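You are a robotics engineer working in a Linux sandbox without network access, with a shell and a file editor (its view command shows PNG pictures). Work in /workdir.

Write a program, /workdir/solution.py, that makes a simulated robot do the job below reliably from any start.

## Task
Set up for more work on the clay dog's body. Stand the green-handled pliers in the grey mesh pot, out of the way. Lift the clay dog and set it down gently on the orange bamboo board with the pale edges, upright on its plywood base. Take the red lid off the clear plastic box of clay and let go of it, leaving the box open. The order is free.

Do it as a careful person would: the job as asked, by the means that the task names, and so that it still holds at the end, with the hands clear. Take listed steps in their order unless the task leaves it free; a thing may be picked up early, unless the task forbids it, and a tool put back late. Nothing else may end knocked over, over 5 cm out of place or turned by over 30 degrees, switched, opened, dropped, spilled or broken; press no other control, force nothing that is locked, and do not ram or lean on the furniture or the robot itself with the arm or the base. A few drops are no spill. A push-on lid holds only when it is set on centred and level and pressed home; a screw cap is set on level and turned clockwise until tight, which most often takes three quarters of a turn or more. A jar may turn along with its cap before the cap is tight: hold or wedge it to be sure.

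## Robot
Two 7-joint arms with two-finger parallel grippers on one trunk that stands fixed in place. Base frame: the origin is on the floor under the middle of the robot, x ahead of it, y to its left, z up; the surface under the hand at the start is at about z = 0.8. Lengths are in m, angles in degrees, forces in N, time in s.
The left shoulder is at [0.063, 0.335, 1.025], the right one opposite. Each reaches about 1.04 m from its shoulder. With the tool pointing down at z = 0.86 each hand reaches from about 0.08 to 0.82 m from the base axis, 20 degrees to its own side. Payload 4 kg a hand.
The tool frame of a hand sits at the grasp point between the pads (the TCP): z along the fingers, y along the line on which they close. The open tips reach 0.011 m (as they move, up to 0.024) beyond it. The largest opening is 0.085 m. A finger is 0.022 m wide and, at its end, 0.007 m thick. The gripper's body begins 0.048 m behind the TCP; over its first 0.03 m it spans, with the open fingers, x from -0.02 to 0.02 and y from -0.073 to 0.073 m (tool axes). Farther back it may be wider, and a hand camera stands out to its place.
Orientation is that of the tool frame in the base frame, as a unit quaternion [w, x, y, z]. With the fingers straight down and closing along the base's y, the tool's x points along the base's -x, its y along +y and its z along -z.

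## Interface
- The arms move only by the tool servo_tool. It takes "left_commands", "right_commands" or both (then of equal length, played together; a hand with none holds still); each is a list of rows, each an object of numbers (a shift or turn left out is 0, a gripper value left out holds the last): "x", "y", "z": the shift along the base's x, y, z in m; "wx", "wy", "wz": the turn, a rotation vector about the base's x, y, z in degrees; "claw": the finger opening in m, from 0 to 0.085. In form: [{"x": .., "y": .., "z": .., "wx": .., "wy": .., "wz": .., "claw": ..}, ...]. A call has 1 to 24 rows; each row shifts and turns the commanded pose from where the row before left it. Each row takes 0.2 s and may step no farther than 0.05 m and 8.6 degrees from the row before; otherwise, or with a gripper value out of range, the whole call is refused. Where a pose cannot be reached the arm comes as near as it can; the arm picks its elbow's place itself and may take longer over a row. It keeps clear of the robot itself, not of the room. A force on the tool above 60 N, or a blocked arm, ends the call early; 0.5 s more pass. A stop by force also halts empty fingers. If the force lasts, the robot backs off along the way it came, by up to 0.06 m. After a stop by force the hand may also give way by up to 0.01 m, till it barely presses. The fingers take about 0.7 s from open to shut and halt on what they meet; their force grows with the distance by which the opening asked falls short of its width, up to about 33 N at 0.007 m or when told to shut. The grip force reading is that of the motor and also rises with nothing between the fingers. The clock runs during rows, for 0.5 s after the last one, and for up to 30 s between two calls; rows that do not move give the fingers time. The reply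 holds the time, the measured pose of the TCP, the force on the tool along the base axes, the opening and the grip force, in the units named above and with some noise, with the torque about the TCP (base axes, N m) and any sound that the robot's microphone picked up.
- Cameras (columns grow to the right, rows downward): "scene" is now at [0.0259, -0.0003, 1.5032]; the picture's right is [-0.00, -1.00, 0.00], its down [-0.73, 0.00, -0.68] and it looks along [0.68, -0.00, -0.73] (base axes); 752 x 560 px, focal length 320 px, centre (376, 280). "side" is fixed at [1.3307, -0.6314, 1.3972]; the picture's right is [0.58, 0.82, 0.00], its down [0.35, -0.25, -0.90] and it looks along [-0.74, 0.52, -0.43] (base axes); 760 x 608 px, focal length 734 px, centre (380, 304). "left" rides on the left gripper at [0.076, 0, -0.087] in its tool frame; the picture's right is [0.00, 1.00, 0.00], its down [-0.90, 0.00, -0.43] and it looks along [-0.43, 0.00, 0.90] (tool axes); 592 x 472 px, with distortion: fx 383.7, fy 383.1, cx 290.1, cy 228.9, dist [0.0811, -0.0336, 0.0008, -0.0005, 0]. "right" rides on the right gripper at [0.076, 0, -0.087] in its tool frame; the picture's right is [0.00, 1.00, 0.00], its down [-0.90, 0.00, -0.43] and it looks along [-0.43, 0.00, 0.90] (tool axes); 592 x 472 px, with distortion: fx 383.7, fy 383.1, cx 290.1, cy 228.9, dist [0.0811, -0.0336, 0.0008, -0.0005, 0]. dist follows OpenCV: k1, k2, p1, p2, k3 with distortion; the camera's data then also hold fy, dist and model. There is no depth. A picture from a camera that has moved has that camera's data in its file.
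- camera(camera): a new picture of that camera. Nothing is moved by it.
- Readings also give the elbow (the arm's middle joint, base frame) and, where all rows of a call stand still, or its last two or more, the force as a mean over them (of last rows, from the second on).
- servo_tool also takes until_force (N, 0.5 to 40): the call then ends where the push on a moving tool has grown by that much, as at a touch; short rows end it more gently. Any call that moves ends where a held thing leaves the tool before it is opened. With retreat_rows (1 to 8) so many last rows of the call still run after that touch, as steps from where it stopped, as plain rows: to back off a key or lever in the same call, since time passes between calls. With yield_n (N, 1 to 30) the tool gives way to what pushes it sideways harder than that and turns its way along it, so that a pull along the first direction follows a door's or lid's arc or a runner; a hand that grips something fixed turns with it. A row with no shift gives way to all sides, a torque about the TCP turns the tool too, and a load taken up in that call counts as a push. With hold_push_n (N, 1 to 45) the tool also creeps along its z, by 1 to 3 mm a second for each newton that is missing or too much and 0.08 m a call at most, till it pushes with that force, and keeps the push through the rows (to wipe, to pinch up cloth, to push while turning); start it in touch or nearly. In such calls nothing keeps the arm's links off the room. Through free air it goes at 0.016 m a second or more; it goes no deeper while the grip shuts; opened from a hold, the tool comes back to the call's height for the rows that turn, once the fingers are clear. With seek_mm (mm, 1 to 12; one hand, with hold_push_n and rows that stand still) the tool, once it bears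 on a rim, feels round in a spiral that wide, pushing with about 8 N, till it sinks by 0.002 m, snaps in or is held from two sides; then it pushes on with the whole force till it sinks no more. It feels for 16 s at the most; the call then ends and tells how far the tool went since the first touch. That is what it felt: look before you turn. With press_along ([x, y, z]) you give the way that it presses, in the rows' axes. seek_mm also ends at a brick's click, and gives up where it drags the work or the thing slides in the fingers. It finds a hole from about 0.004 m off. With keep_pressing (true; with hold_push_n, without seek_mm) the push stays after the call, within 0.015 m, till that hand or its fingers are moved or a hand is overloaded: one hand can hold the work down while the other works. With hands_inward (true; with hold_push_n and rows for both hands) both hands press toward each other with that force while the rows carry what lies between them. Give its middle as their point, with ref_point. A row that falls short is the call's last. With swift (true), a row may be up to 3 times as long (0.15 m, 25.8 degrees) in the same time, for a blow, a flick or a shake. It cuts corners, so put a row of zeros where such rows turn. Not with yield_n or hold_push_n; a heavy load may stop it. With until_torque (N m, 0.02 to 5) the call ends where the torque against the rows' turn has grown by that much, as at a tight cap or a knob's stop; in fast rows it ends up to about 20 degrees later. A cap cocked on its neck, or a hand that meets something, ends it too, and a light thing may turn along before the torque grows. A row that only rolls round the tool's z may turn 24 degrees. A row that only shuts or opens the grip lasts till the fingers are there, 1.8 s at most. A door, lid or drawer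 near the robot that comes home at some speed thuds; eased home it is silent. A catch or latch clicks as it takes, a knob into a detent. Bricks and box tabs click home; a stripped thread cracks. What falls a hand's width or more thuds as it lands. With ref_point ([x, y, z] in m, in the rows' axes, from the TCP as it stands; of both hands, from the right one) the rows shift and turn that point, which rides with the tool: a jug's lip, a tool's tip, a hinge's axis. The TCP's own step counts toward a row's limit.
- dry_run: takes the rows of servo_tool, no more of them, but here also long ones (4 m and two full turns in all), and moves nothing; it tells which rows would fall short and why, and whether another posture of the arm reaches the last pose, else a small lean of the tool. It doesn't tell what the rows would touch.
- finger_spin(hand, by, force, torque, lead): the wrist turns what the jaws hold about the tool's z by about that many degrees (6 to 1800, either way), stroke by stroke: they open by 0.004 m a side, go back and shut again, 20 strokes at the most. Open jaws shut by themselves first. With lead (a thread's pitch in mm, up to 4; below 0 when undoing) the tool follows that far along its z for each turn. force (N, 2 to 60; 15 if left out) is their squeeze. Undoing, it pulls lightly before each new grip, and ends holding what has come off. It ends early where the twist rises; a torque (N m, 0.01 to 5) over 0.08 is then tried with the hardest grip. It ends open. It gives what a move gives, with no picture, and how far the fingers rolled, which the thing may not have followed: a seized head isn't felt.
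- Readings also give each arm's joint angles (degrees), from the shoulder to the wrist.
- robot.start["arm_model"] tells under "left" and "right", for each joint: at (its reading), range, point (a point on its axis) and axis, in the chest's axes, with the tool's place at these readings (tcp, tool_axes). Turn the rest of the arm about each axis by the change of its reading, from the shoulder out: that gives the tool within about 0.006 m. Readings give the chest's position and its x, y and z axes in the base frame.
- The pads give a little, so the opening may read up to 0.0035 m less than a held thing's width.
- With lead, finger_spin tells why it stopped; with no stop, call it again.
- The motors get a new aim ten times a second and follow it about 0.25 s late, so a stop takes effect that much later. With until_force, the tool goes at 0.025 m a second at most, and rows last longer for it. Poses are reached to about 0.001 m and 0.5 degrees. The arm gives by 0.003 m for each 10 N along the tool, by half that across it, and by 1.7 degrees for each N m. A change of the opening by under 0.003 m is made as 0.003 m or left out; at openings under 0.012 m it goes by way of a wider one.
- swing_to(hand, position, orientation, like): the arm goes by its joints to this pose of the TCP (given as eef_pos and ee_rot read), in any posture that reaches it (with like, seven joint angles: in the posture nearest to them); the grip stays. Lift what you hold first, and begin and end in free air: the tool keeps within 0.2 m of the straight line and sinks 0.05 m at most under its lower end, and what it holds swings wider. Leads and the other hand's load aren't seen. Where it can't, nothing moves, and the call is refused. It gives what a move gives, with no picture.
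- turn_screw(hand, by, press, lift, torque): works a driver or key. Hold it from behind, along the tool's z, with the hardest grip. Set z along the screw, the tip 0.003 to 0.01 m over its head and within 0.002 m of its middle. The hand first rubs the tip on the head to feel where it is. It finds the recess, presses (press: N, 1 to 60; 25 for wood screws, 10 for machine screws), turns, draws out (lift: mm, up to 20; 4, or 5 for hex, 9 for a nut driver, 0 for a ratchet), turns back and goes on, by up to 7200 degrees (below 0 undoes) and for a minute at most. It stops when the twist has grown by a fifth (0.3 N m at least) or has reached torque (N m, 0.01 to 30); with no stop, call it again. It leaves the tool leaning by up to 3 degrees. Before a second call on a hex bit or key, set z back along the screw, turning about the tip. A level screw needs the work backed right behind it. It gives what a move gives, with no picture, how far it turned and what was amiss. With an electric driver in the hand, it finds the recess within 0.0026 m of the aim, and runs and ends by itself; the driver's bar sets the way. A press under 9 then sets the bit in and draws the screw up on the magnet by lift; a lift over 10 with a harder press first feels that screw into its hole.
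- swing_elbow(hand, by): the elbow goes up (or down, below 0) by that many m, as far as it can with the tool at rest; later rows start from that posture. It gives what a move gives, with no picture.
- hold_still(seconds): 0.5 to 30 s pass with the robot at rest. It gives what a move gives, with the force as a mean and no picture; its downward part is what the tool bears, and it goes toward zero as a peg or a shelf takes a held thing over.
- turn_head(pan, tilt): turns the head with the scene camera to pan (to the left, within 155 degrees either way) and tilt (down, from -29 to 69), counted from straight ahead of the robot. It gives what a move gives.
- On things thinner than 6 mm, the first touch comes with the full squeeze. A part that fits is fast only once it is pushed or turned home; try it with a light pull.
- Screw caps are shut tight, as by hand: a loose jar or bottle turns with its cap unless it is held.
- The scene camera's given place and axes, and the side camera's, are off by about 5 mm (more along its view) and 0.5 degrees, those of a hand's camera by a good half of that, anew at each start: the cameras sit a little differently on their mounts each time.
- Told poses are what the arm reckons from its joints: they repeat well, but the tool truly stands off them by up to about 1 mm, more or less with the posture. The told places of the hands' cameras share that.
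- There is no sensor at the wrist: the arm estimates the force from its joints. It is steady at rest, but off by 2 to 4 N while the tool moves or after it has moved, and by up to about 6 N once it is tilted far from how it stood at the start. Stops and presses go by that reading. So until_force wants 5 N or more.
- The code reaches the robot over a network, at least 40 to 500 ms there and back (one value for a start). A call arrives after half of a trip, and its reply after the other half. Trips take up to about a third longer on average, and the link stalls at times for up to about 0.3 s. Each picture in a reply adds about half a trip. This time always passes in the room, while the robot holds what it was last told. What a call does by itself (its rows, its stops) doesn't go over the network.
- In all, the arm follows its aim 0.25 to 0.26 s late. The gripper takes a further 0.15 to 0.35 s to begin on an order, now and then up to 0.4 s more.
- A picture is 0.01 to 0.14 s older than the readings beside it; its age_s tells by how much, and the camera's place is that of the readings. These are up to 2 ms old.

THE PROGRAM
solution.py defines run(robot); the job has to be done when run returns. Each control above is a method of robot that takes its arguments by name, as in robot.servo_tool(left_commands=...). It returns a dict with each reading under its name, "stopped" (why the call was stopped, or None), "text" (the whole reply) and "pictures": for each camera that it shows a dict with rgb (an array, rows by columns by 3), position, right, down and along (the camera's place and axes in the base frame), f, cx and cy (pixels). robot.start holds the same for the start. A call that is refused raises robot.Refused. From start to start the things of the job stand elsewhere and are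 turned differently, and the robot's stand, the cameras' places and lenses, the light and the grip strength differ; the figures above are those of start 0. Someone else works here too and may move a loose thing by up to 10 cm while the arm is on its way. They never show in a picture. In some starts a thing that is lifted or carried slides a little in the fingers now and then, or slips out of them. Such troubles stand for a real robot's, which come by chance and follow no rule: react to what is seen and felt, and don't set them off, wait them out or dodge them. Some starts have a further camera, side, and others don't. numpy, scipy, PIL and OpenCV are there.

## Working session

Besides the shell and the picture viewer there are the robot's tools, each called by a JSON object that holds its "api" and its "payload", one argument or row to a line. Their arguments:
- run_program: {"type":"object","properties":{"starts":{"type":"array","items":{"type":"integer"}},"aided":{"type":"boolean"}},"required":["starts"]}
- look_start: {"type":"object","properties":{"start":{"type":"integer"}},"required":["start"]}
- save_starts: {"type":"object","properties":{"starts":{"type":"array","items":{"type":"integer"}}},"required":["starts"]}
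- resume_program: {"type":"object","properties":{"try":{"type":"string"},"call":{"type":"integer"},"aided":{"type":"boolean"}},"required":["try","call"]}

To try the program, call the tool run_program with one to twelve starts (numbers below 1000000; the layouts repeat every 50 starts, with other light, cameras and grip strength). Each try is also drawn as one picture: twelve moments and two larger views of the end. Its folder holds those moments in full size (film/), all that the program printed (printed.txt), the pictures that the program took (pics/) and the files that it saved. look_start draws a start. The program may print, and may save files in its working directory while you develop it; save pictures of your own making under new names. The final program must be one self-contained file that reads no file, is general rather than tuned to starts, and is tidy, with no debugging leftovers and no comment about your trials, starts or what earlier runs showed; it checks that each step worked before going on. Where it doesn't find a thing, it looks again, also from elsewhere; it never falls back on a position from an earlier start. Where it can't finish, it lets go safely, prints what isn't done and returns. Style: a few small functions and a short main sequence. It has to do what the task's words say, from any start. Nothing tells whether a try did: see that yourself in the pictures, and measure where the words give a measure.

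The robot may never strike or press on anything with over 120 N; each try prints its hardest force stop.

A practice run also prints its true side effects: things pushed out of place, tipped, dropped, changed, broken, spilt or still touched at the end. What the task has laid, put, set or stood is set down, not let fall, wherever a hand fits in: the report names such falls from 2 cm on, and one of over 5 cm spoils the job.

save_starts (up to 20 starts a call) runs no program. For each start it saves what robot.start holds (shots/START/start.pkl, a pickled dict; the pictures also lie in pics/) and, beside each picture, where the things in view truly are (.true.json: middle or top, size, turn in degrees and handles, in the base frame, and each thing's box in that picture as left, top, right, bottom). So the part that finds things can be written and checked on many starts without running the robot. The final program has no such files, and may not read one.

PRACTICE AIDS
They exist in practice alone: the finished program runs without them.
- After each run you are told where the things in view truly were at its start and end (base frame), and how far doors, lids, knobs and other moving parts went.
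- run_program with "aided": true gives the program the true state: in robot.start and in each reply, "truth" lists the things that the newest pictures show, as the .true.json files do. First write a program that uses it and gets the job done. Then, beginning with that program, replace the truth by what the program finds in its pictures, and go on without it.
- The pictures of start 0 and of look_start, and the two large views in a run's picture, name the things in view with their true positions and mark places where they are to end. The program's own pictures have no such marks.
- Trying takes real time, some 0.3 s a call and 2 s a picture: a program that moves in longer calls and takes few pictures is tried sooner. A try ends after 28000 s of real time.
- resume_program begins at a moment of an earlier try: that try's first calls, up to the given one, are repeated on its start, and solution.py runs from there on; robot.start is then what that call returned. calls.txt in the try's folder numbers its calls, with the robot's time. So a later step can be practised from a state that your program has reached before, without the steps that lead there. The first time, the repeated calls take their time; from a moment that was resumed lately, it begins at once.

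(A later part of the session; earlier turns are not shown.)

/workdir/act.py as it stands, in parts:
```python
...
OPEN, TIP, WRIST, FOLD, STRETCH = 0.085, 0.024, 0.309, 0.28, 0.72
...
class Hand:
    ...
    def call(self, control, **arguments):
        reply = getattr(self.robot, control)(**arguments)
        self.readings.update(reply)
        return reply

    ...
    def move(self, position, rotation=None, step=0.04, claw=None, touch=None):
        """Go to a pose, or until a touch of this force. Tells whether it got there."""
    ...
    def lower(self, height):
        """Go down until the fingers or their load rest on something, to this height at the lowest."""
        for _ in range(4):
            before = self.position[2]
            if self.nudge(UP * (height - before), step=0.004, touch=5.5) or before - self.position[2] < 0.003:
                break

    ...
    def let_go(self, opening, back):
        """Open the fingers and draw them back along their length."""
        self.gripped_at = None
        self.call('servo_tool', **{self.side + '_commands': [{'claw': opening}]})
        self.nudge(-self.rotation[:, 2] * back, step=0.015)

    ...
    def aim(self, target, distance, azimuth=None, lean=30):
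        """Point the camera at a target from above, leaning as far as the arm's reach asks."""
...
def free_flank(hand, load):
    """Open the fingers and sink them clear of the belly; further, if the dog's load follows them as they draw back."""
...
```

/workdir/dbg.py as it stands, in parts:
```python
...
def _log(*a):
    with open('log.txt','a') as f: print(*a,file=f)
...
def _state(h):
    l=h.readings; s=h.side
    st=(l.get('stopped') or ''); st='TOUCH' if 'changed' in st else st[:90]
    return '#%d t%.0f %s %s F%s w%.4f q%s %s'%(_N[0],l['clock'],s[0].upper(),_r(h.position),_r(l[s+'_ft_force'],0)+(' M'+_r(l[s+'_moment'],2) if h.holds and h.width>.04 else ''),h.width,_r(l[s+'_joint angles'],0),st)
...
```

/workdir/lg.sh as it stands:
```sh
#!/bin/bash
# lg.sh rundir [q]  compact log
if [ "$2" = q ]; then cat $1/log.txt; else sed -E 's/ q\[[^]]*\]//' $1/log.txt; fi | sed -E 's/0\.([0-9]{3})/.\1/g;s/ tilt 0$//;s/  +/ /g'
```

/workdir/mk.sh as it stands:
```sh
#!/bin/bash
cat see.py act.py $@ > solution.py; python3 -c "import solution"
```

{"api": "run_program", "payload": {
  "starts": [78,104,106,107,108,109,110,111,112,113,114,115],
  "aided": true
}}

```text
start 78: the program ran to its end; ended at 581 s after 283 calls; force stops 0; side effects: none; picture: runs/030_start78/film.png
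truly, at the start (base frame, m): long-nosed pliers middle [0.743, 0.108, 0.871], turned -121.0 degrees; tool pot middle [0.476, 0.242, 0.849], turned 174.0 degrees; clay dog model middle [0.401, -0.384, 0.923], turned -141.0 degrees; bamboo board middle [0.838, 0.052, 0.86], turned -69.0 degrees; scrap box middle [0.42, 0.02, 0.83], turned 0.0 degrees; lid middle [0.42, 0.02, 0.859], turned 0.0 degrees; thick clay roll middle [0.418, 0.022, 0.82]; pliers arm middle [0.775, 0.117, 0.871], turned to 0.0 degrees (shut 0.0, open 32.0)
truly, at the end (base frame, m): long-nosed pliers middle [0.485, 0.255, 0.883], turned -135.0 degrees; tool pot middle [0.476, 0.242, 0.849], turned 174.0 degrees; clay dog model middle [0.819, 0.038, 0.988], turned 137.0 degrees; bamboo board middle [0.839, 0.053, 0.86], turned -69.0 degrees; scrap box middle [0.421, 0.022, 0.83], turned -1.0 degrees; pliers arm middle [0.473, 0.274, 0.909], turned to 0.4 degrees (shut 0.0, open 32.0)
truly, parts that move: pliers arm turns from 0 (shut) to 32 (open) degrees: 0 at the start, 0 to 1.2 on the way, 0.4 at the end; plywood turntable turns from 0 (shut) to 360 (open) degrees: 0 at the start, -0.6 to 0 on the way, -0.6 at the end; left bench drawer slides from 0 (shut) to 360 (open) mm: 0 at the start, 0 to 0 on the way, 0 at the end; calipers leg turns from -10 (shut) to 70 (open) degrees: 0 at the start, 0 to 0 on the way, 0 at the end; right bench drawer slides from 0 (shut) to 360 (open) mm: 0 at the start, 0 to 0 on the way, 0 at the end; middle bench drawer slides from 0 (shut) to 360 (open) mm: 0 at the start, 0 to 0 on the way, 0 at the end

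start 104: the program ran to its end; ended at 578 s after 332 calls; force stops 0; side effects: none; picture: runs/030_start104/film.png
truly, at the start (base frame, m): long-nosed pliers middle [0.793, 0.108, 0.871], turned -121.0 degrees; tool pot middle [0.538, 0.247, 0.849], turned 146.0 degrees; clay dog model middle [0.581, -0.295, 0.923], turned 180.0 degrees; bamboo board middle [0.888, 0.052, 0.86], turned -69.0 degrees; scrap box middle [0.47, 0.02, 0.83], turned 0.0 degrees; lid middle [0.47, 0.02, 0.859], turned 0.0 degrees; thick clay roll middle [0.468, 0.022, 0.82]
truly, at the end (base frame, m): long-nosed pliers middle [0.542, 0.265, 0.883], turned -127.0 degrees; tool pot middle [0.538, 0.247, 0.849], turned 146.0 degrees; clay dog model middle [0.862, 0.031, 0.988], turned 137.0 degrees; bamboo board middle [0.888, 0.052, 0.86], turned -69.0 degrees; scrap box middle [0.471, 0.019, 0.83], turned 0.0 degrees; pliers arm middle [0.528, 0.279, 0.91], turned to -0.0 degrees (shut 0.0, open 32.0)
truly, parts that move: pliers arm turns from 0 (shut) to 32 (open) degrees: 0 at the start, 0 to 0.4 on the way, -0 at the end; plywood turntable turns from 0 (shut) to 360 (open) degrees: 0 at the start, -0.2 to 0.2 on the way, -0.2 at the end; left bench drawer slides from 0 (shut) to 360 (open) mm: 0 at the start, 0 to 0 on the way, 0 at the end; calipers leg turns from -10 (shut) to 70 (open) degrees: 0 at the start, 0 to 0 on the way, 0 at the end; middle bench drawer slides from 0 (shut) to 360 (open) mm: 0 at the start, 0 to 0 on the way, 0 at the end

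start 106: the program ran to its end; ended at 433 s after 220 calls; force stops 0; side effects: none; picture: runs/030_start106/film.png
truly, at the start (base frame, m): long-nosed pliers middle [0.793, 0.108, 0.871], turned -121.0 degrees; tool pot middle [0.443, 0.132, 0.849], turned 84.0 degrees; clay dog model middle [0.483, -0.389, 0.923], turned 180.0 degrees; bamboo board middle [0.888, 0.052, 0.86], turned -69.0 degrees; scrap box middle [0.47, 0.02, 0.83], turned 0.0 degrees; lid middle [0.47, 0.02, 0.859], turned 0.0 degrees; thick clay roll middle [0.468, 0.022, 0.82]
truly, at the end (base frame, m): long-nosed pliers middle [0.456, 0.139, 0.882], turned -141.0 degrees; tool pot middle [0.442, 0.131, 0.849], turned 84.0 degrees; clay dog model middle [0.863, 0.029, 0.988], turned 139.0 degrees; bamboo board middle [0.892, 0.055, 0.86], turned -71.0 degrees; scrap box middle [0.47, 0.02, 0.83], turned 0.0 degrees
truly, parts that move: pliers arm turns from 0 (shut) to 32 (open) degrees: 0 at the start, 0 to 2.2 on the way, -0 at the end; plywood turntable turns from 0 (shut) to 360 (open) degrees: 0 at the start, -1.8 to 0.1 on the way, -1.8 at the end; middle bench drawer slides from 0 (shut) to 360 (open) mm: 0 at the start, 0 to 0 on the way, 0 at the end; left bench drawer slides from 0 (shut) to 360 (open) mm: 0 at the start, 0 to 0 on the way, 0 at the end; calipers leg turns from -10 (shut) to 70 (open) degrees: 0 at the start, 0 to 0 on the way, 0 at the end; right bench drawer slides from 0 (shut) to 360 (open) mm: 0 at the start, 0 to 0 on the way, 0 at the end

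start 107: the program ran to its end; ended at 406 s after 223 calls; force stops 0; side effects: none; picture: runs/030_start107/film.png
truly, at the start (base frame, m): long-nosed pliers middle [0.743, 0.108, 0.871], turned -121.0 degrees; tool pot middle [0.339, 0.392, 0.849], turned 121.0 degrees; clay dog model middle [0.459, -0.47, 0.923], turned -27.0 degrees; bamboo board middle [0.838, 0.052, 0.86], turned -69.0 degrees; scrap box middle [0.42, 0.02, 0.83], turned 0.0 degrees; lid middle [0.42, 0.02, 0.859], turned 0.0 degrees; thick clay roll middle [0.418, 0.022, 0.82]; steel spatula middle [0.695, -0.188, 0.858], turned -95.0 degrees; purple clay shaper middle [0.74, -0.186, 0.858], turned -107.0 degrees; clay strip middle [0.514, -0.445, 0.823]; clay nugget middle [0.762, -0.255, 0.86]; clay pellet middle [0.599, 0.427, 0.812]
truly, at the end (base frame, m): long-nosed pliers middle [0.341, 0.407, 0.882], turned -102.0 degrees; tool pot middle [0.339, 0.391, 0.849], turned 121.0 degrees; clay dog model middle [0.798, 0.036, 0.988], turned 156.0 degrees; bamboo board middle [0.84, 0.053, 0.86], turned -70.0 degrees; scrap box middle [0.42, 0.02, 0.83], turned -1.0 degrees; pliers arm middle [0.321, 0.418, 0.907], turned to 0.1 degrees (shut 0.0, open 32.0)
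truly, parts that move: pliers arm turns from 0 (shut) to 32 (open) degrees: 0 at the start, 0 to 1.2 on the way, 0.1 at the end; plywood turntable turns from 0 (shut) to 360 (open) degrees: 0 at the start, -0.8 to 0.1 on the way, -0.8 at the end; left bench drawer slides from 0 (shut) to 360 (open) mm: 0 at the start, 0 to 0 on the way, 0 at the end; calipers leg turns from -10 (shut) to 70 (open) degrees: 0 at the start, 0 to 0 on the way, 0 at the end; right bench drawer slides from 0 (shut) to 360 (open) mm: 0 at the start, 0 to 0 on the way, 0 at the end; middle bench drawer slides from 0 (shut) to 360 (open) mm: 0 at the start, 0 to 0 on the way, 0 at the end

start 108: the program ran to its end; ended at 528 s after 300 calls; force stops 0; side effects: none; picture: runs/030_start108/film.png
truly, at the start (base frame, m): long-nosed pliers middle [0.743, 0.208, 0.871], turned -121.0 degrees; tool pot middle [0.369, 0.36, 0.849], turned 30.0 degrees; clay dog model middle [0.506, -0.181, 0.923], turned 173.0 degrees; bamboo board middle [0.838, 0.152, 0.86], turned -69.0 degrees; scrap box middle [0.42, 0.12, 0.83], turned 0.0 degrees; clay strip middle [0.462, -0.224, 0.823]; lid middle [0.42, 0.12, 0.859], turned 0.0 degrees; steel spatula middle [0.695, -0.088, 0.858], turned -95.0 degrees; thick clay roll middle [0.418, 0.122, 0.82]; purple clay shaper middle [0.74, -0.086, 0.858], turned -107.0 degrees; clay nugget middle [0.762, -0.155, 0.86]; clay pellet middle [0.599, 0.527, 0.812]; clay coil middle [0.642, 0.508, 0.81]; clay crumb middle [0.785, -0.205, 0.857], turned -20.0 degrees; clay pellet middle [0.687, 0.482, 0.812]; clay pellet middle [0.607, 0.594, 0.811]
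truly, at the end (base frame, m): long-nosed pliers middle [0.354, 0.376, 0.885], turned -103.0 degrees; tool pot middle [0.369, 0.36, 0.849], turned 31.0 degrees; clay dog model middle [0.818, 0.141, 0.988], turned 144.0 degrees; bamboo board middle [0.838, 0.15, 0.86], turned -68.0 degrees; scrap box middle [0.421, 0.119, 0.83], turned 0.0 degrees; pliers arm middle [0.381, 0.388, 0.903], turned to 0.3 degrees (shut 0.0, open 32.0)
truly, parts that move: middle bench drawer slides from 0 (shut) to 360 (open) mm: 0 at the start, 0 to 0 on the way, 0 at the end; pliers arm turns from 0 (shut) to 32 (open) degrees: 0 at the start, 0 to 0.7 on the way, 0.3 at the end; plywood turntable turns from 0 (shut) to 360 (open) degrees: 0 at the start, -0.1 to 0.7 on the way, -0 at the end; left bench drawer slides from 0 (shut) to 360 (open) mm: 0 at the start, 0 to 0 on the way, 0 at the end; calipers leg turns from -10 (shut) to 70 (open) degrees: 0 at the start, 0 to 0 on the way, 0 at the end; right bench drawer slides from 0 (shut) to 360 (open) mm: 0 at the start, 0 to 0 on the way, 0 at the end

start 109: the program ran to its end; ended at 926 s after 579 calls; force stops 0; side effects: none; picture: runs/030_start109/film.png
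truly, at the start (base frame, m): long-nosed pliers middle [0.843, 0.158, 0.871], turned -121.0 degrees; tool pot middle [0.532, 0.27, 0.849], turned -10.0 degrees; clay dog model middle [0.465, -0.22, 0.923], turned 18.0 degrees; bamboo board middle [0.938, 0.102, 0.86], turned -69.0 degrees; scrap box middle [0.52, 0.07, 0.83], turned 0.0 degrees; lid middle [0.52, 0.07, 0.859], turned 0.0 degrees; clay strip middle [0.486, -0.163, 0.823]; thick clay roll middle [0.518, 0.072, 0.82]
truly, at the end (base frame, m): long-nosed pliers middle [0.541, 0.282, 0.882], turned -115.0 degrees; tool pot middle [0.532, 0.269, 0.849], turned -9.0 degrees; clay dog model middle [0.824, -0.203, 0.983], turned 179.0 degrees; bamboo board middle [0.933, 0.099, 0.86], turned -67.0 degrees; scrap box middle [0.52, 0.07, 0.83], turned 0.0 degrees; pliers arm middle [0.524, 0.3, 0.905], turned to -0.0 degrees (shut 0.0, open 32.0)
truly, parts that move: pliers arm turns from 0 (shut) to 32 (open) degrees: 0 at the start, 0 to 0.9 on the way, -0 at the end; plywood turntable turns from 0 (shut) to 360 (open) degrees: 0 at the start, -0.8 to 12.8 on the way, 1.8 at the end; left bench drawer slides from 0 (shut) to 360 (open) mm: 0 at the start, 0 to 0 on the way, 0 at the end; middle bench drawer slides from 0 (shut) to 360 (open) mm: 0 at the start, 0 to 0 on the way, 0 at the end; calipers leg turns from -10 (shut) to 70 (open) degrees: 0 at the start, 0 to 0 on the way, 0 at the end
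Not done: dog on the board, lid off the box (the dog does not stay in the fingers)

start 110: the program ran to its end; ended at 414 s after 253 calls; force stops 0; side effects: none; picture: runs/030_start110/film.png
truly, at the start (base frame, m): long-nosed pliers middle [0.843, 0.158, 0.871], turned -121.0 degrees; tool pot middle [0.543, 0.346, 0.849], turned 169.0 degrees; clay dog model middle [0.485, -0.424, 0.923], turned -91.0 degrees; bamboo board middle [0.938, 0.102, 0.86], turned -69.0 degrees; scrap box middle [0.52, 0.07, 0.83], turned 0.0 degrees; lid middle [0.52, 0.07, 0.859], turned 0.0 degrees; thick clay roll middle [0.518, 0.072, 0.82]
truly, at the end (base frame, m): long-nosed pliers middle [0.549, 0.36, 0.884], turned -79.0 degrees; tool pot middle [0.542, 0.346, 0.849], turned 166.0 degrees; clay dog model middle [0.918, 0.086, 0.988], turned 136.0 degrees; bamboo board middle [0.936, 0.101, 0.86], turned -68.0 degrees; scrap box middle [0.521, 0.073, 0.83], turned -1.0 degrees; pliers arm middle [0.512, 0.341, 0.904], turned to 27.8 degrees (shut 0.0, open 32.0)
truly, parts that move: pliers arm turns from 0 (shut) to 32 (open) degrees: 0 at the start, 0 to 32 on the way, 27.8 at the end; plywood turntable turns from 0 (shut) to 360 (open) degrees: 0 at the start, -0.1 to 0.5 on the way, 0.5 at the end; left bench drawer slides from 0 (shut) to 360 (open) mm: 0 at the start, 0 to 0 on the way, 0 at the end; calipers leg turns from -10 (shut) to 70 (open) degrees: 0 at the start, 0 to 0 on the way, 0 at the end; right bench drawer slides from 0 (shut) to 360 (open) mm: 0 at the start, 0 to 0 on the way, 0 at the end; middle bench drawer slides from 0 (shut) to 360 (open) mm: 0 at the start, 0 to 0 on the way, 0 at the end

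start 111: the program ran to its end; ended at 405 s after 221 calls; force stops 0; side effects: dog model tipped; scrap box was pushed out of place; clay strip was pushed out of place; dog model is still touched; picture: runs/030_start111/film.png
truly, at the start (base frame, m): long-nosed pliers middle [0.793, 0.108, 0.871], turned -121.0 degrees; tool pot middle [0.494, 0.414, 0.849], turned -110.0 degrees; clay dog model middle [0.572, -0.287, 0.923], turned -3.0 degrees; bamboo board middle [0.888, 0.052, 0.86], turned -69.0 degrees; scrap box middle [0.47, 0.02, 0.83], turned 0.0 degrees; lid middle [0.47, 0.02, 0.859], turned 0.0 degrees; thick clay roll middle [0.468, 0.022, 0.82]; clay strip middle [0.613, -0.241, 0.823]; steel spatula middle [0.745, -0.188, 0.858], turned -95.0 degrees; purple clay shaper middle [0.79, -0.186, 0.858], turned -107.0 degrees; clay pellet middle [0.649, 0.427, 0.812]
truly, at the end (base frame, m): long-nosed pliers middle [0.489, 0.416, 0.892], turned -160.0 degrees; tool pot middle [0.493, 0.414, 0.849], turned -110.0 degrees; clay dog model middle [0.331, 0.553, 1.238], turned 131.0 degrees; bamboo board middle [0.888, 0.052, 0.86], turned -69.0 degrees; scrap box middle [0.438, 0.121, 0.83], turned 56.0 degrees; pliers arm middle [0.517, 0.431, 0.905], turned to -0.0 degrees (shut 0.0, open 32.0)
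truly, parts that move: left bench drawer slides from 0 (shut) to 360 (open) mm: 0 at the start, 0 to 0 on the way, 0 at the end; pliers arm turns from 0 (shut) to 32 (open) degrees: 0 at the start, 0 to 4.6 on the way, -0 at the end; plywood turntable turns from 0 (shut) to 360 (open) degrees: 0 at the start, -0.2 to 0.8 on the way, -0.2 at the end; middle bench drawer slides from 0 (shut) to 360 (open) mm: 0 at the start, 0 to 0 on the way, 0 at the end; calipers leg turns from -10 (shut) to 70 (open) degrees: 0 at the start, 0 to 0 on the way, 0 at the end
Not done: dog on the board, lid off the box (the dog cannot be seen)

start 112: the program ran to its end; ended at 421 s after 222 calls; force stops 0; side effects: none; picture: runs/030_start112/film.png
truly, at the start (base frame, m): long-nosed pliers middle [0.743, 0.158, 0.871], turned -121.0 degrees; tool pot middle [0.372, 0.321, 0.849], turned 140.0 degrees; clay dog model middle [0.491, -0.346, 0.923], turned -108.0 degrees; bamboo board middle [0.838, 0.102, 0.86], turned -69.0 degrees; scrap box middle [0.42, 0.07, 0.83], turned 0.0 degrees; lid middle [0.42, 0.07, 0.859], turned 0.0 degrees; thick clay roll middle [0.418, 0.072, 0.82]; steel spatula middle [0.695, -0.138, 0.858], turned -95.0 degrees; purple clay shaper middle [0.74, -0.136, 0.858], turned -107.0 degrees; clay strip middle [0.524, -0.397, 0.823]; clay nugget middle [0.762, -0.205, 0.86]
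truly, at the end (base frame, m): long-nosed pliers middle [0.379, 0.335, 0.882], turned -112.0 degrees; tool pot middle [0.371, 0.321, 0.849], turned 141.0 degrees; clay dog model middle [0.817, 0.084, 0.988], turned 137.0 degrees; bamboo board middle [0.838, 0.102, 0.86], turned -69.0 degrees; scrap box middle [0.421, 0.071, 0.83], turned -1.0 degrees; pliers arm middle [0.361, 0.351, 0.906], turned to -0.0 degrees (shut 0.0, open 32.0)
truly, parts that move: pliers arm turns from 0 (shut) to 32 (open) degrees: 0 at the start, 0 to 0.5 on the way, -0 at the end; plywood turntable turns from 0 (shut) to 360 (open) degrees: 0 at the start, -0.3 to 0 on the way, -0.3 at the end; left bench drawer slides from 0 (shut) to 360 (open) mm: 0 at the start, 0 to 0 on the way, 0 at the end; calipers leg turns from -10 (shut) to 70 (open) degrees: 0 at the start, 0 to 0 on the way, 0 at the end; right bench drawer slides from 0 (shut) to 360 (open) mm: 0 at the start, 0 to 0 on the way, 0 at the end; middle bench drawer slides from 0 (shut) to 360 (open) mm: 0 at the start, 0 to 0 on the way, 0 at the end

start 113: the program ran to its end; ended at 402 s after 220 calls; force stops 0; side effects: none; picture: runs/030_start113/film.png
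truly, at the start (base frame, m): long-nosed pliers middle [0.843, 0.108, 0.871], turned -121.0 degrees; tool pot middle [0.428, 0.345, 0.849], turned -103.0 degrees; clay dog model middle [0.599, -0.475, 0.923], turned -3.0 degrees; bamboo board middle [0.938, 0.052, 0.86], turned -69.0 degrees; scrap box middle [0.52, 0.02, 0.83], turned 0.0 degrees; lid middle [0.52, 0.02, 0.859], turned 0.0 degrees; thick clay roll middle [0.518, 0.022, 0.82]
truly, at the end (base frame, m): long-nosed pliers middle [0.433, 0.361, 0.883], turned -105.0 degrees; tool pot middle [0.427, 0.346, 0.849], turned -102.0 degrees; clay dog model middle [0.915, 0.035, 0.988], turned 139.0 degrees; bamboo board middle [0.937, 0.052, 0.86], turned -69.0 degrees; scrap box middle [0.52, 0.02, 0.83], turned 0.0 degrees; pliers arm middle [0.414, 0.375, 0.906], turned to -0.0 degrees (shut 0.0, open 32.0)
truly, parts that move: pliers arm turns from 0 (shut) to 32 (open) degrees: 0 at the start, 0 to 3.1 on the way, -0 at the end; plywood turntable turns from 0 (shut) to 360 (open) degrees: 0 at the start, -0.1 to 0.1 on the way, 0.1 at the end; left bench drawer slides from 0 (shut) to 360 (open) mm: 0 at the start, 0 to 0 on the way, 0 at the end; calipers leg turns from -10 (shut) to 70 (open) degrees: 0 at the start, 0 to 0 on the way, 0 at the end; right bench drawer slides from 0 (shut) to 360 (open) mm: 0 at the start, 0 to 0 on the way, 0 at the end; middle bench drawer slides from 0 (shut) to 360 (open) mm: 0 at the start, 0 to 0 on the way, 0 at the end

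start 114: the program ran to its end; ended at 491 s after 303 calls; force stops 0; side effects: none; picture: runs/030_start114/film.png
truly, at the start (base frame, m): long-nosed pliers middle [0.743, 0.158, 0.871], turned -121.0 degrees; tool pot middle [0.4, 0.349, 0.849], turned -74.0 degrees; clay dog model middle [0.371, -0.406, 0.923], turned 23.0 degrees; bamboo board middle [0.838, 0.102, 0.86], turned -69.0 degrees; scrap box middle [0.42, 0.07, 0.83], turned 0.0 degrees; lid middle [0.42, 0.07, 0.859], turned 0.0 degrees; thick clay roll middle [0.418, 0.072, 0.82]; clay strip middle [0.388, -0.348, 0.823]
truly, at the end (base frame, m): long-nosed pliers middle [0.406, 0.363, 0.882], turned -118.0 degrees; tool pot middle [0.399, 0.348, 0.849], turned -74.0 degrees; clay dog model middle [0.816, 0.088, 0.988], turned 138.0 degrees; bamboo board middle [0.838, 0.101, 0.86], turned -69.0 degrees; scrap box middle [0.421, 0.069, 0.83], turned 0.0 degrees; pliers arm middle [0.39, 0.379, 0.907], turned to 0.1 degrees (shut 0.0, open 32.0)
truly, parts that move: pliers arm turns from 0 (shut) to 32 (open) degrees: 0 at the start, 0 to 0.7 on the way, 0.1 at the end; plywood turntable turns from 0 (shut) to 360 (open) degrees: 0 at the start, -0.1 to 0.1 on the way, 0 at the end; left bench drawer slides from 0 (shut) to 360 (open) mm: 0 at the start, 0 to 0 on the way, 0 at the end; calipers leg turns from -10 (shut) to 70 (open) degrees: 0 at the start, 0 to 0 on the way, 0 at the end; right bench drawer slides from 0 (shut) to 360 (open) mm: 0 at the start, 0 to 0 on the way, 0 at the end; middle bench drawer slides from 0 (shut) to 360 (open) mm: 0 at the start, 0 to 0 on the way, 0 at the end

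start 115: the program ran to its end; ended at 369 s after 222 calls; force stops 0; side effects: none; picture: runs/030_start115/film.png
truly, at the start (base frame, m): long-nosed pliers middle [0.743, 0.158, 0.871], turned -121.0 degrees; tool pot middle [0.382, 0.211, 0.849], turned -139.0 degrees; clay dog model middle [0.428, -0.142, 0.923], turned 115.0 degrees; bamboo board middle [0.838, 0.102, 0.86], turned -69.0 degrees; scrap box middle [0.42, 0.07, 0.83], turned 0.0 degrees; lid middle [0.42, 0.07, 0.859], turned 0.0 degrees; clay strip middle [0.368, -0.128, 0.823]; thick clay roll middle [0.418, 0.072, 0.82]; steel spatula middle [0.695, -0.138, 0.858], turned -95.0 degrees
truly, at the end (base frame, m): long-nosed pliers middle [0.393, 0.222, 0.883], turned -138.0 degrees; tool pot middle [0.381, 0.21, 0.849], turned -138.0 degrees; clay dog model middle [0.815, 0.083, 0.988], turned 137.0 degrees; bamboo board middle [0.838, 0.102, 0.86], turned -69.0 degrees; scrap box middle [0.42, 0.069, 0.83], turned 0.0 degrees; pliers arm middle [0.383, 0.243, 0.908], turned to -0.0 degrees (shut 0.0, open 32.0)
truly, parts that move: pliers arm turns from 0 (shut) to 32 (open) degrees: 0 at the start, 0 to 2.2 on the way, -0 at the end; plywood turntable turns from 0 (shut) to 360 (open) degrees: 0 at the start, -0.3 to 0.2 on the way, -0 at the end; middle bench drawer slides from 0 (shut) to 360 (open) mm: 0 at the start, 0 to 0 on the way, 0 at the end; left bench drawer slides from 0 (shut) to 360 (open) mm: 0 at the start, 0 to 0 on the way, 0 at the end; calipers leg turns from -10 (shut) to 70 (open) degrees: 0 at the start, 0 to 0 on the way, 0 at the end
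```

```bash
cd /workdir; ./lg.sh runs/030_start111 | awk '/SEE.* dog /{f=1} f' | grep -v -E "^see_dog|^park" | cut -c1-150 | head -50
```

```text
 SEE #122 dog [.572 -.282 .800] 87 score 1.00 err [0.1 4.9 0.0] -0.1
aim #123 t236 R [.527 -.287 1.156] F[2 -0 -1] w.0853 
 SEE #128 dog [.575 -.282 .800] 86 score 0.98 err [3.0 5.5 0.0] -0.6
take_by_chest #129 t246 R [.595 -.271 1.089] F[0 -1 0] w.0853 
take_by_chest #130 t252 R [.596 -.270 .961] F[1 -1 -0] w.0853 
still_there #131 t253 R [.596 -.264 .963] F[0 -1 -0] w.0853 
still_there #134 t256 R [.596 -.272 .961] F[0 -0 0] w.0853 
 THERE 0.89
take_by_chest GRIP True #137 t260 R [.595 -.271 .961] F[-3 -1 2] M[0.08 0.08 0.05] w.0540 
carry_dog #138 t262 R [.597 -.271 .988] F[-0 -1 -9] M[0.30 -0.01 -0.04] w.0540 
carry_dog #139 t263 R [.520 -.259 .988] F[2 -0 -8] M[0.06 0.31 0.06] w.0540 
carry_dog #140 t269 R [.475 -.266 .989] F[0 0 -8] M[0.23 0.22 0.10] w.0525 
carry_dog #141 t270 R [.477 -.265 .988] F[-0 -1 -9] M[0.22 0.18 0.07] w.0525 
carry_dog #142 t272 R [.477 -.265 .967] F[0 -1 -8] M[0.31 0.35 0.04] w.0525 TOUCH 
carry_dog #143 t273 R [.476 -.264 .967] F[2 -1 -8] M[0.43 0.36 -0.02] w.0525 TOUCH 
let_go #145 t277 R [.476 -.265 1.077] F[1 0 -1] w.0848 
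aim #148 t287 L [.429 -.196 1.266] F[-0 2 -1] w.0853 
 SEE #153 dog [.503 -.263 .800] 224 score 0.98 err [-0.1 3.6 0.0] 1.8
aim #154 t295 L [.475 -.227 1.151] F[-3 1 -2] w.0853 
 SEE #159 dog [.505 -.266 .800] 221 score 0.80 err [2.3 1.4 0.0] -1.3
take_by_flank swing #160 t308 L [.449 -.200 1.202] F[-5 3 -2] w.0853 
take_by_flank #161 t310 L [.449 -.201 .962] F[-5 2 -1] w.0853 
still_there #162 t311 L [.441 -.202 .962] F[-4 2 -2] w.0853 
still_there #165 t314 L [.449 -.200 .962] F[-5 1 -2] w.0853 
 THERE 1.00
take_by_flank #168 t320 L [.494 -.253 .951] F[-4 4 -2] w.0853 
still_there #169 t321 L [.486 -.255 .952] F[-3 4 -2] w.0853 
still_there #172 t324 L [.494 -.252 .951] F[-5 3 -3] w.0853 
 THERE 1.00
take_by_flank GRIP True #175 t328 L [.494 -.252 .953] F[-4 4 2] M[0.27 -0.08 0.08] w.0689 
carry_dog #176 t330 L [.494 -.253 .976] F[-3 3 -9] M[0.33 -0.18 0.08] w.0632 
carry_dog #177 t332 L [.494 -.252 1.044] F[-3 2 -11] M[0.35 -0.22 0.19] w.0632 
carry_dog #178 t335 L [.609 -.157 1.045] F[-3 2 -11] M[0.48 -0.25 0.07] w.0580 stopped in row 8 (left hand): the held thing left the tool; the command
carry_dog #179 t337 L [.609 -.156 1.022] F[-1 3 -7] M[0.68 -0.57 -0.20] w.0580 TOUCH 
carry_dog #180 t338 L [.608 -.156 1.021] F[-3 2 -6] M[0.70 -0.51 -0.11] w.0580 TOUCH 
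let_go #182 t342 L [.608 -.156 1.021] F[-2 1 -2] w.0853 
free_flank #183 t342 L [.609 -.156 1.018] F[-1 1 -1] w.0853 
free_flank #184 t344 L [.588 -.134 1.020] F[-2 2 -7] w.0853 
free_flank #185 t346 L [.608 -.156 1.014] F[-2 4 -4] w.0853 
free_flank #186 t348 L [.589 -.135 1.019] F[-4 1 -6] w.0853 
let_go #188 t351 L [.514 -.054 1.034] F[-4 2 -7] w.0853 
aim #191 t364 L [.528 -.083 1.316] F[-1 2 -11] w.0840 
 MOVED #196 clay dog model [0.58, -.006, 1.285] 97.0 -> [.554, -.036, 1.285] 97.0
 SEE #196 dog [.621 -.021 .800] 63 score 0.07 err [67.2 15.0 -362.0] -124.0 tilt 99
aim #197 t371 L [.439 -.213 1.309] F[0 1 -10] w.0840 
 MOVED #199 clay dog model [.554, -.036, 1.285] 97.0 -> [.508, -.154, 1.276] 91.0
 MOVED #202 clay dog model [.508, -.154, 1.276] 91.0 -> [.477, -.177, 1.275] 91.0
 SEE #202 dog [.657 -.365 .800] 297 score 0.14 err [179.8 -188.1 -352.0] 115.7 tilt 104
aim #203 t379 L [.455 .034 1.324] F[-1 1 -9] w.0836 
 MOVED #205 clay dog model [.477, -.177, 1.275] 91.0 -> [0.5, .113, 1.291] 91.0
```

```bash
cd /workdir; ./lg.sh runs/030_start109 | awk '/SEE.* dog /{f=1} f' | grep -v -E "^see_dog|^park|^aim|^still" | cut -c1-170 | head -75
```

```text
 SEE #85 dog [.467 -.214 .800] 107 score 0.84 err [2.5 6.2 0.0] -1.1
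 SEE #91 dog [.468 -.218 .800] 106 score 0.92 err [3.5 1.9 0.0] -2.1
take_by_chest #92 t152 R [.485 -.202 1.090] F[-0 -1 2] w.0851 
take_by_chest #93 t158 R [.484 -.201 .960] F[1 1 2] w.0851 
 THERE 0.95
take_by_chest GRIP True #100 t165 R [.483 -.202 .961] F[1 2 1] M[-0.29 0.07 0.22] w.0536 
carry_dog #101 t167 R [.484 -.201 .988] F[0 1 -8] M[-0.16 -0.18 0.04] w.0536 
carry_dog #102 t169 R [.662 -.253 .989] F[-2 0 -7] M[-0.22 -0.59 0.16] w.0536 
carry_dog #103 t173 R [.628 -.257 .989] F[1 -0 -6] M[0.09 -0.14 0.08] w.0536 
carry_dog #104 t174 R [.628 -.257 .989] F[1 0 -7] M[0.10 -0.12 0.13] w.0536 
carry_dog #105 t176 R [.628 -.257 .961] F[1 0 -7] M[0.06 -0.12 0.16] w.0536 TOUCH 
carry_dog #106 t178 R [.628 -.257 .961] F[1 0 -6] M[-0.01 -0.18 0.19] w.0536 TOUCH 
let_go #108 t181 R [.628 -.257 1.070] F[1 0 0] w.0851 
 SEE #117 dog [.648 -.262 .800] 201 score 0.93 err [2.0 6.7 0.0] -3.4
 SEE #123 dog [.646 -.263 .800] 201 score 0.68 err [0.2 6.3 0.0] -3.0
take_by_flank swing #124 t208 L [.615 -.182 1.201] F[-5 3 2] w.0851 
take_by_flank #125 t211 L [.615 -.182 .963] F[-7 3 2] w.0851 
 THERE 1.00
take_by_flank #132 t219 L [.641 -.247 .951] F[-7 3 3] w.0851 
 THERE 1.00
take_by_flank GRIP True #139 t225 L [.642 -.246 .953] F[-7 3 7] M[0.80 -0.67 0.52] w.0684 
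carry_dog #140 t227 L [.639 -.247 .977] F[-8 3 -7] M[0.33 -0.39 0.58] w.0684 
carry_dog #141 t229 L [.641 -.247 1.047] F[-7 2 -7] M[0.18 -0.34 0.45] w.0684 
carry_dog #142 t233 L [.887 -.144 1.027] F[-8 2 -1] M[0.36 -0.76 0.35] w.0671 ERR 126 1
carry_dog #143 t236 L [.888 -.144 1.026] F[-6 2 -1] M[0.34 -0.84 0.41] w.0668 TOUCH 
let_go #145 t238 L [.887 -.144 1.025] F[-6 2 3] w.0851 
free_flank #146 t239 L [.888 -.144 1.018] F[-6 2 2] w.0851 
free_flank #147 t241 L [.876 -.117 1.022] F[-7 1 2] w.0851 
free_flank #148 t243 L [.888 -.143 1.018] F[-6 4 6] w.0851 
free_flank #149 t245 L [.876 -.118 1.017] F[-9 2 1] w.0851 ERR 4 0
free_flank #150 t248 L [.891 -.141 1.018] F[-8 5 9] w.0857 ERR 8 1
free_flank #151 t249 L [.877 -.117 1.014] F[-6 2 1] w.0851 ERR 8 1
let_go #153 t253 L [.834 -.016 1.029] F[-6 3 2] w.0851 
 SEE #162 dog [.844 -.176 .855] 203 score 0.94 err [-7.2 7.8 -13.0] -4.7 tilt 6
 SEE #168 dog [.843 -.178 .855] 205 score 0.91 err [-7.9 6.1 -13.0] -3.0 tilt 6
 SEE #170 board [1.048 -.121 .866] -50 score 0.25 err [129.4 -209.0 0.0] -79.5
 SEE #173 board [.918 -.215 .866] -64 score 0.34 err [-0.8 -303.0 0.0] 86.5
 SEE #176 board [.919 -.209 .866] -67 score 0.32 err [0.2 -297.1 0.0] 83.9
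take_by_flank swing #177 t292 L [.807 -.100 1.257] F[-6 2 1] w.0851 
take_by_flank #178 t295 L [.807 -.100 1.016] F[-5 2 2] w.0851 
 THERE 1.00
take_by_flank #185 t303 L [.836 -.163 1.007] F[-6 3 2] w.0851 
 MOVED #188 clay dog model [.851, -.184, .991] 118.0 -> [.864, -.201, .991] 124.0
 MOVED #188 bamboo board [.919, .088, 0.86] -61.0 -> [.906, .076, 0.86] -56.0
 THERE 0.00
let_go #193 t311 L [.791 -.064 1.023] F[-7 3 1] w.0851 
 SEE #201 dog [.858 -.199 .866] 211 score 0.87 err [-5.8 2.4 -2.0] -3.4 tilt 6
 SEE #207 dog [.855 -.195 .866] 212 score 0.91 err [-9.4 6.3 -2.0] -1.7 tilt 6
 SEE #209 board [.938 -.195 .866] -70 score 0.32 err [32.0 -270.8 0.0] 76.5
take_by_flank swing #210 t339 L [.808 -.122 1.268] F[-7 2 2] w.0851 
take_by_flank #211 t341 L [.808 -.121 1.028] F[-6 2 1] w.0851 
 THERE 1.00
take_by_flank #218 t350 L [.846 -.181 1.019] F[-7 2 1] w.0851 
 THERE 1.00
take_by_flank GRIP True #225 t356 L [.845 -.182 1.021] F[-8 0 4] M[-0.17 -0.90 0.30] w.0691 
carry_dog #226 t358 L [.847 -.180 1.026] F[-6 2 -6] M[0.32 -0.52 0.40] w.0688 ERR 21 2
carry_dog #227 t360 L [.847 -.181 1.022] F[-7 3 -1] M[0.11 -0.58 0.27] w.0688 TOUCH 
carry_dog #228 t362 L [.847 -.182 1.020] F[-6 1 -1] M[0.14 -0.65 0.29] w.0688 TOUCH 
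let_go #230 t364 L [.848 -.182 1.020] F[-7 3 1] w.0851 
free_flank #231 t365 L [.847 -.183 1.017] F[-7 3 1] w.0851 
free_flank #232 t366 L [.830 -.157 1.021] F[-6 2 1] w.0851 
let_go #234 t369 L [.772 -.065 1.032] F[-6 3 3] w.0851 
 SEE #242 dog [.860 -.203 .866] 222 score 0.83 err [-4.2 2.1 -2.0] -1.8 tilt 6
 SEE #248 dog [.855 -.199 .866] 220 score 0.88 err [-8.6 6.5 -2.0] -3.7 tilt 6
 SEE #250 board [.939 -.201 .866] -63 score 0.29 err [32.8 -276.8 0.0] 82.6
take_by_flank swing #251 t399 L [.799 -.134 1.268] F[-6 3 1] w.0851 
take_by_flank #252 t402 L [.799 -.132 1.028] F[-6 2 1] w.0851 
 THERE 1.00
take_by_flank #259 t410 L [.844 -.186 1.018] F[-6 2 2] w.0851 
 THERE 1.00
take_by_flank GRIP True #266 t417 L [.844 -.186 1.019] F[-5 2 4] M[0.28 -1.11 0.20] w.0691 
carry_dog #267 t420 L [.843 -.186 1.027] F[-6 1 -6] M[0.51 -0.08 0.35] w.0616 ERR 20 2
carry_dog #268 t423 L [.844 -.183 1.017] F[-8 1 0] M[0.13 -0.43 0.41] w.0612 TOUCH 
carry_dog #269 t424 L [.843 -.184 1.016] F[-6 0 2] M[0.29 -0.40 0.37] w.0612 TOUCH 
let_go #271 t427 L [.844 -.184 1.017] F[-6 2 1] w.0851 
```

```bash
cd /workdir; ./lg.sh runs/030_start109 | grep -E "SEE.* board" | head -6; ls runs/030_start109 | grep board | head -6; cat vp.py; cat t5.py | head -40; cat > x2.py <<'EOF'

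def run(robot):
    readings = dict(robot.start)
    left, right = Hand(robot, 'left', readings), Hand(robot, 'right', readings)
    left.gripped_at = (left.position, left.rotation)
    from PIL import Image
    def show(tag):
        left.call('hold_still', seconds=1.0)
        rep = left.call('camera', camera='left')
        Image.fromarray(rep['pictures']['left']['rgb']).save(tag + '_l.png')
        rep = left.call('camera', camera='right')
        Image.fromarray(rep['pictures']['right']['rgb']).save(tag + '_r.png')
        t = _T.get('clay dog model')
        _log(tag, _state(left), t and (t['centre'], t.get('yaw'), t.get('tilt')))
    right.aim(np.array([0.62, -0.17, 0.95]), 0.36, azimuth=70, lean=70)
    show('a')
    left.move(np.array([0.854, 0.048, 1.046]), step=0.022)
    right.aim(np.array([0.86, 0.03, 0.97]), 0.36, azimuth=60, lean=70)
    show('b')
    load = left.load
    left.lower(0.95)
    show('c')
    free_flank(left, load)
    show('d')
    left.let_go(OPEN, 0.11)
    show('e')
EOF
./mk.sh dbg.py x2.py
```

```text
 SEE #15 board [.938 .106 .866] 21 score 0.40 err [-0.2 3.7 0.0] 0.3
 SEE #18 board [.937 .104 .866] 22 score 0.51 err [-0.6 2.0 0.0] 0.8
 SEE #74 board [1.148 -.189 .866] 75 score 0.31 err [210.2 -290.6 0.0] 53.9
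 SEE #77 board [1.035 -.108 .866] -1 score 0.26 err [96.7 -209.7 0.0] -22.0
 SEE #170 board [1.048 -.121 .866] -50 score 0.25 err [129.4 -209.0 0.0] -79.5
 SEE #173 board [.918 -.215 .866] -64 score 0.34 err [-0.8 -303.0 0.0] 86.5
015_see_board.pkl
018_see_board.pkl
074_see_board.pkl
077_see_board.pkl
170_see_board.pkl
173_see_board.pkl
import sys,pickle,cv2,numpy as np
# vp.py out cols scale pkls...
out,cols,sc=sys.argv[1],int(sys.argv[2]),float(sys.argv[3])
ims=[]
for f in sys.argv[4:]:
    P=pickle.load(open(f,'rb'))[0]
    im=cv2.resize(P['rgb'][:,:,::-1].copy(),None,fx=sc,fy=sc,interpolation=cv2.INTER_AREA if sc<1 else cv2.INTER_CUBIC)
    cv2.putText(im,f.split('/')[-1][:18],(4,14),0,.45,(255,255,0),1); ims.append(im)
while len(ims)%cols: ims.append(np.zeros_like(ims[0]))
cv2.imwrite(out,np.vstack([np.hstack(ims[i:i+cols]) for i in range(0,len(ims),cols)]))
import pickle,sys,cv2,numpy as np
exec(open('see.py').read()); exec(open('act.py').read())
def L(f): return pickle.load(open(f,'rb'))
def hp(r,h): return np.array(r[h+'_eef_pos']), Rotation.from_quat(np.roll(r[h+'_ee_rot'],-1)).as_matrix()
def px(P,X):
    K,d=lens(P); q=(np.asarray(X)-P['position'])@axes(P).T
    return cv2.projectPoints(q.reshape(-1,1,3),np.zeros(3),np.zeros(3),K,d)[0][:,0]
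def draw(P,sets,sc=2,box=None):
    im=cv2.resize((255*(P['rgb'][:,:,::-1]/255.)**.7).astype(np.uint8),None,fx=sc,fy=sc,interpolation=cv2.INTER_CUBIC)
    for X,c in sets:
        for u,v in px(P,X): cv2.circle(im,(int((u+.5)*sc),int((v+.5)*sc)),1,c,-1)
    return im if box is None else im[box[1]*sc:box[3]*sc,box[0]*sc:box[2]*sc]
if __name__=='__main__':
    d='runs/016_start9/'
    Pw,T,r,_=L(d+'034_insert_pliers.pkl'); Ph,_,_,_=L(d+'035_insert_pliers.pkl')
    print(T['long-nosed pliers'])
    p,R=hp(r,'left'); held=leaning(180,0,-24).T
    spot=handle_spot(-1); g=np.array([0,0,TIP-.012])
    M=np.vstack([PLIERS[PLIERS[:,3]>0,:3],np.outer(np.linspace(-.3,1,14),NOSE)])
    X0=p+R@g+(M-spot)@(R@held).T
    at,A,q=fit_pliers([Pw,Ph],spot,p+R@g,R@held,[0.006,0.002,0.006,6,20,4]); X1=at+(M-spot)@A.T
    a=draw(Pw,[(X0,(255,255,0)),(X1,(0,0,255))],3,(200,0,400,340)); b=draw(Ph,[(X0,(255,255,0)),(X1,(0,0,255))],3,(220,132,480,472))
    c=cv2.resize((green(*cv2.GaussianBlur(Pw['rgb'].astype(np.float32),(0,0),.8).transpose(2,0,1))*255).astype(np.uint8)[0:340,200:400],None,fx=3,fy=3)
    cv2.imwrite('view/a.png',np.hstack([a,b,cv2.cvtColor(c,8)]))
```

{"api": "resume_program", "payload": {
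  "try": "030_start111",
  "call": 178,
  "aided": true
}}

```text
start 111: the program ran to its end; ended at 374 s after 26 calls; force stops 0; side effects: none; picture: runs/031_start111/film.png
truly, at the start (base frame, m): long-nosed pliers middle [0.793, 0.108, 0.871], turned -121.0 degrees; tool pot middle [0.494, 0.414, 0.849], turned -110.0 degrees; clay dog model middle [0.572, -0.287, 0.923], turned -3.0 degrees; bamboo board middle [0.888, 0.052, 0.86], turned -69.0 degrees; scrap box middle [0.47, 0.02, 0.83], turned 0.0 degrees; lid middle [0.47, 0.02, 0.859], turned 0.0 degrees; thick clay roll middle [0.468, 0.022, 0.82]; clay strip middle [0.613, -0.241, 0.823]; steel spatula middle [0.745, -0.188, 0.858], turned -95.0 degrees; purple clay shaper middle [0.79, -0.186, 0.858], turned -107.0 degrees; clay pellet middle [0.649, 0.427, 0.812]
truly, at the end (base frame, m): long-nosed pliers middle [0.489, 0.416, 0.892], turned -160.0 degrees; tool pot middle [0.493, 0.414, 0.849], turned -110.0 degrees; clay dog model middle [0.851, 0.011, 0.989], turned 149.0 degrees; bamboo board middle [0.887, 0.052, 0.86], turned -69.0 degrees; scrap box middle [0.47, 0.02, 0.83], turned 0.0 degrees; clay strip middle [0.792, -0.017, 0.888]; purple clay shaper middle [0.79, -0.186, 0.858], turned -107.0 degrees; steel spatula middle [0.745, -0.188, 0.858], turned -95.0 degrees; clay nugget middle [0.812, -0.256, 0.86]; clay twist middle [0.89, -0.173, 0.862]; clay crumb middle [0.923, -0.177, 0.875], turned 9.0 degrees; clay crumb middle [0.928, -0.057, 0.866], turned -26.0 degrees; clay pellet middle [0.737, 0.382, 0.812]; clay coil middle [0.692, 0.408, 0.81]; dark loop tool middle [1.074, 0.048, 0.868], turned -69.0 degrees; plywood turntable middle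 [0.987, -0.101, 0.846], turned to 0.0 degrees (shut 0.0, open 360.0)
truly, parts that move: left bench drawer slides from 0 (shut) to 360 (open) mm: 0 at the start, 0 to 0 on the way, 0 at the end; pliers arm turns from 0 (shut) to 32 (open) degrees: 0 at the start, 0 to 4.6 on the way, -0 at the end; plywood turntable turns from 0 (shut) to 360 (open) degrees: 0 at the start, -0.1 to 0.8 on the way, 0 at the end; middle bench drawer slides from 0 (shut) to 360 (open) mm: 0 at the start, 0 to 0 on the way, 0 at the end; calipers leg turns from -10 (shut) to 70 (open) degrees: 0 at the start, 0 to 0 on the way, 0 at the end
```

```bash
cd /workdir; ./lg.sh runs/031_start111 | cut -c1-150; cd runs/031_start111; python3 -c "
from PIL import Image
ims=[Image.open(f'{t}_{s}.png').resize((444,354)) for s in 'lr' for t in 'acd']
W,H=ims[0].size
o=Image.new('RGB',(W*3,H*2))
for i,m in enumerate(ims): o.paste(m,((i%3)*W,(i//3)*H))
o.save('/workdir/v.png')"; cd /workdir; python3 vp.py v2.png 2 0.8 runs/030_start109/{015,018,074,077}_see_board.pkl
```

```text
aim #1 t338 R [.553 -.353 1.105] F[1 -1 1] w.0848 
a #4 t340 L [.608 -.156 1.044] F[-3 2 -11] M[0.38 -0.24 0.05] w.0580 ([.606, -.198, 1.011], 148.0, 6)
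run #5 t346 L [.854 .048 1.046] F[-4 2 -9] M[0.79 -0.26 0.26] w.0580 
aim #6 t348 R [.762 -.141 1.126] F[2 -1 -1] w.0848 
b #9 t350 L [.854 .048 1.046] F[-4 2 -9] M[0.55 -0.28 0.04] w.0580 ([.852, .006, 1.013], 148.0, 6)
run #10 t354 L [.854 .047 1.032] F[-4 2 -5] M[0.84 -0.56 0.17] w.0580 TOUCH 
run #11 t355 L [.855 .047 1.031] F[-5 1 -3] M[0.80 -0.46 0.30] w.0580 TOUCH 
c #14 t357 L [.854 .047 1.032] F[-5 -0 -4] M[0.66 -0.43 0.27] w.0580 ([.852, .005, .998], 148.0, 5)
let_go #16 t362 L [.855 .047 1.030] F[-3 1 -1] w.0853 
free_flank #17 t363 L [.854 .047 1.016] F[-4 2 0] w.0853 
free_flank #18 t365 L [.835 .069 1.021] F[-3 3 -2] w.0853 
d #21 t367 L [.835 .069 1.021] F[-3 3 -2] w.0853 ([.851, .011, .989], 149.0, 0)
let_go #23 t371 L [.760 .149 1.036] F[-2 0 -3] w.0853 
e #26 t373 L [.760 .149 1.035] F[-2 -0 -4] w.0853 ([.851, .011, .989], 149.0, 0)
```

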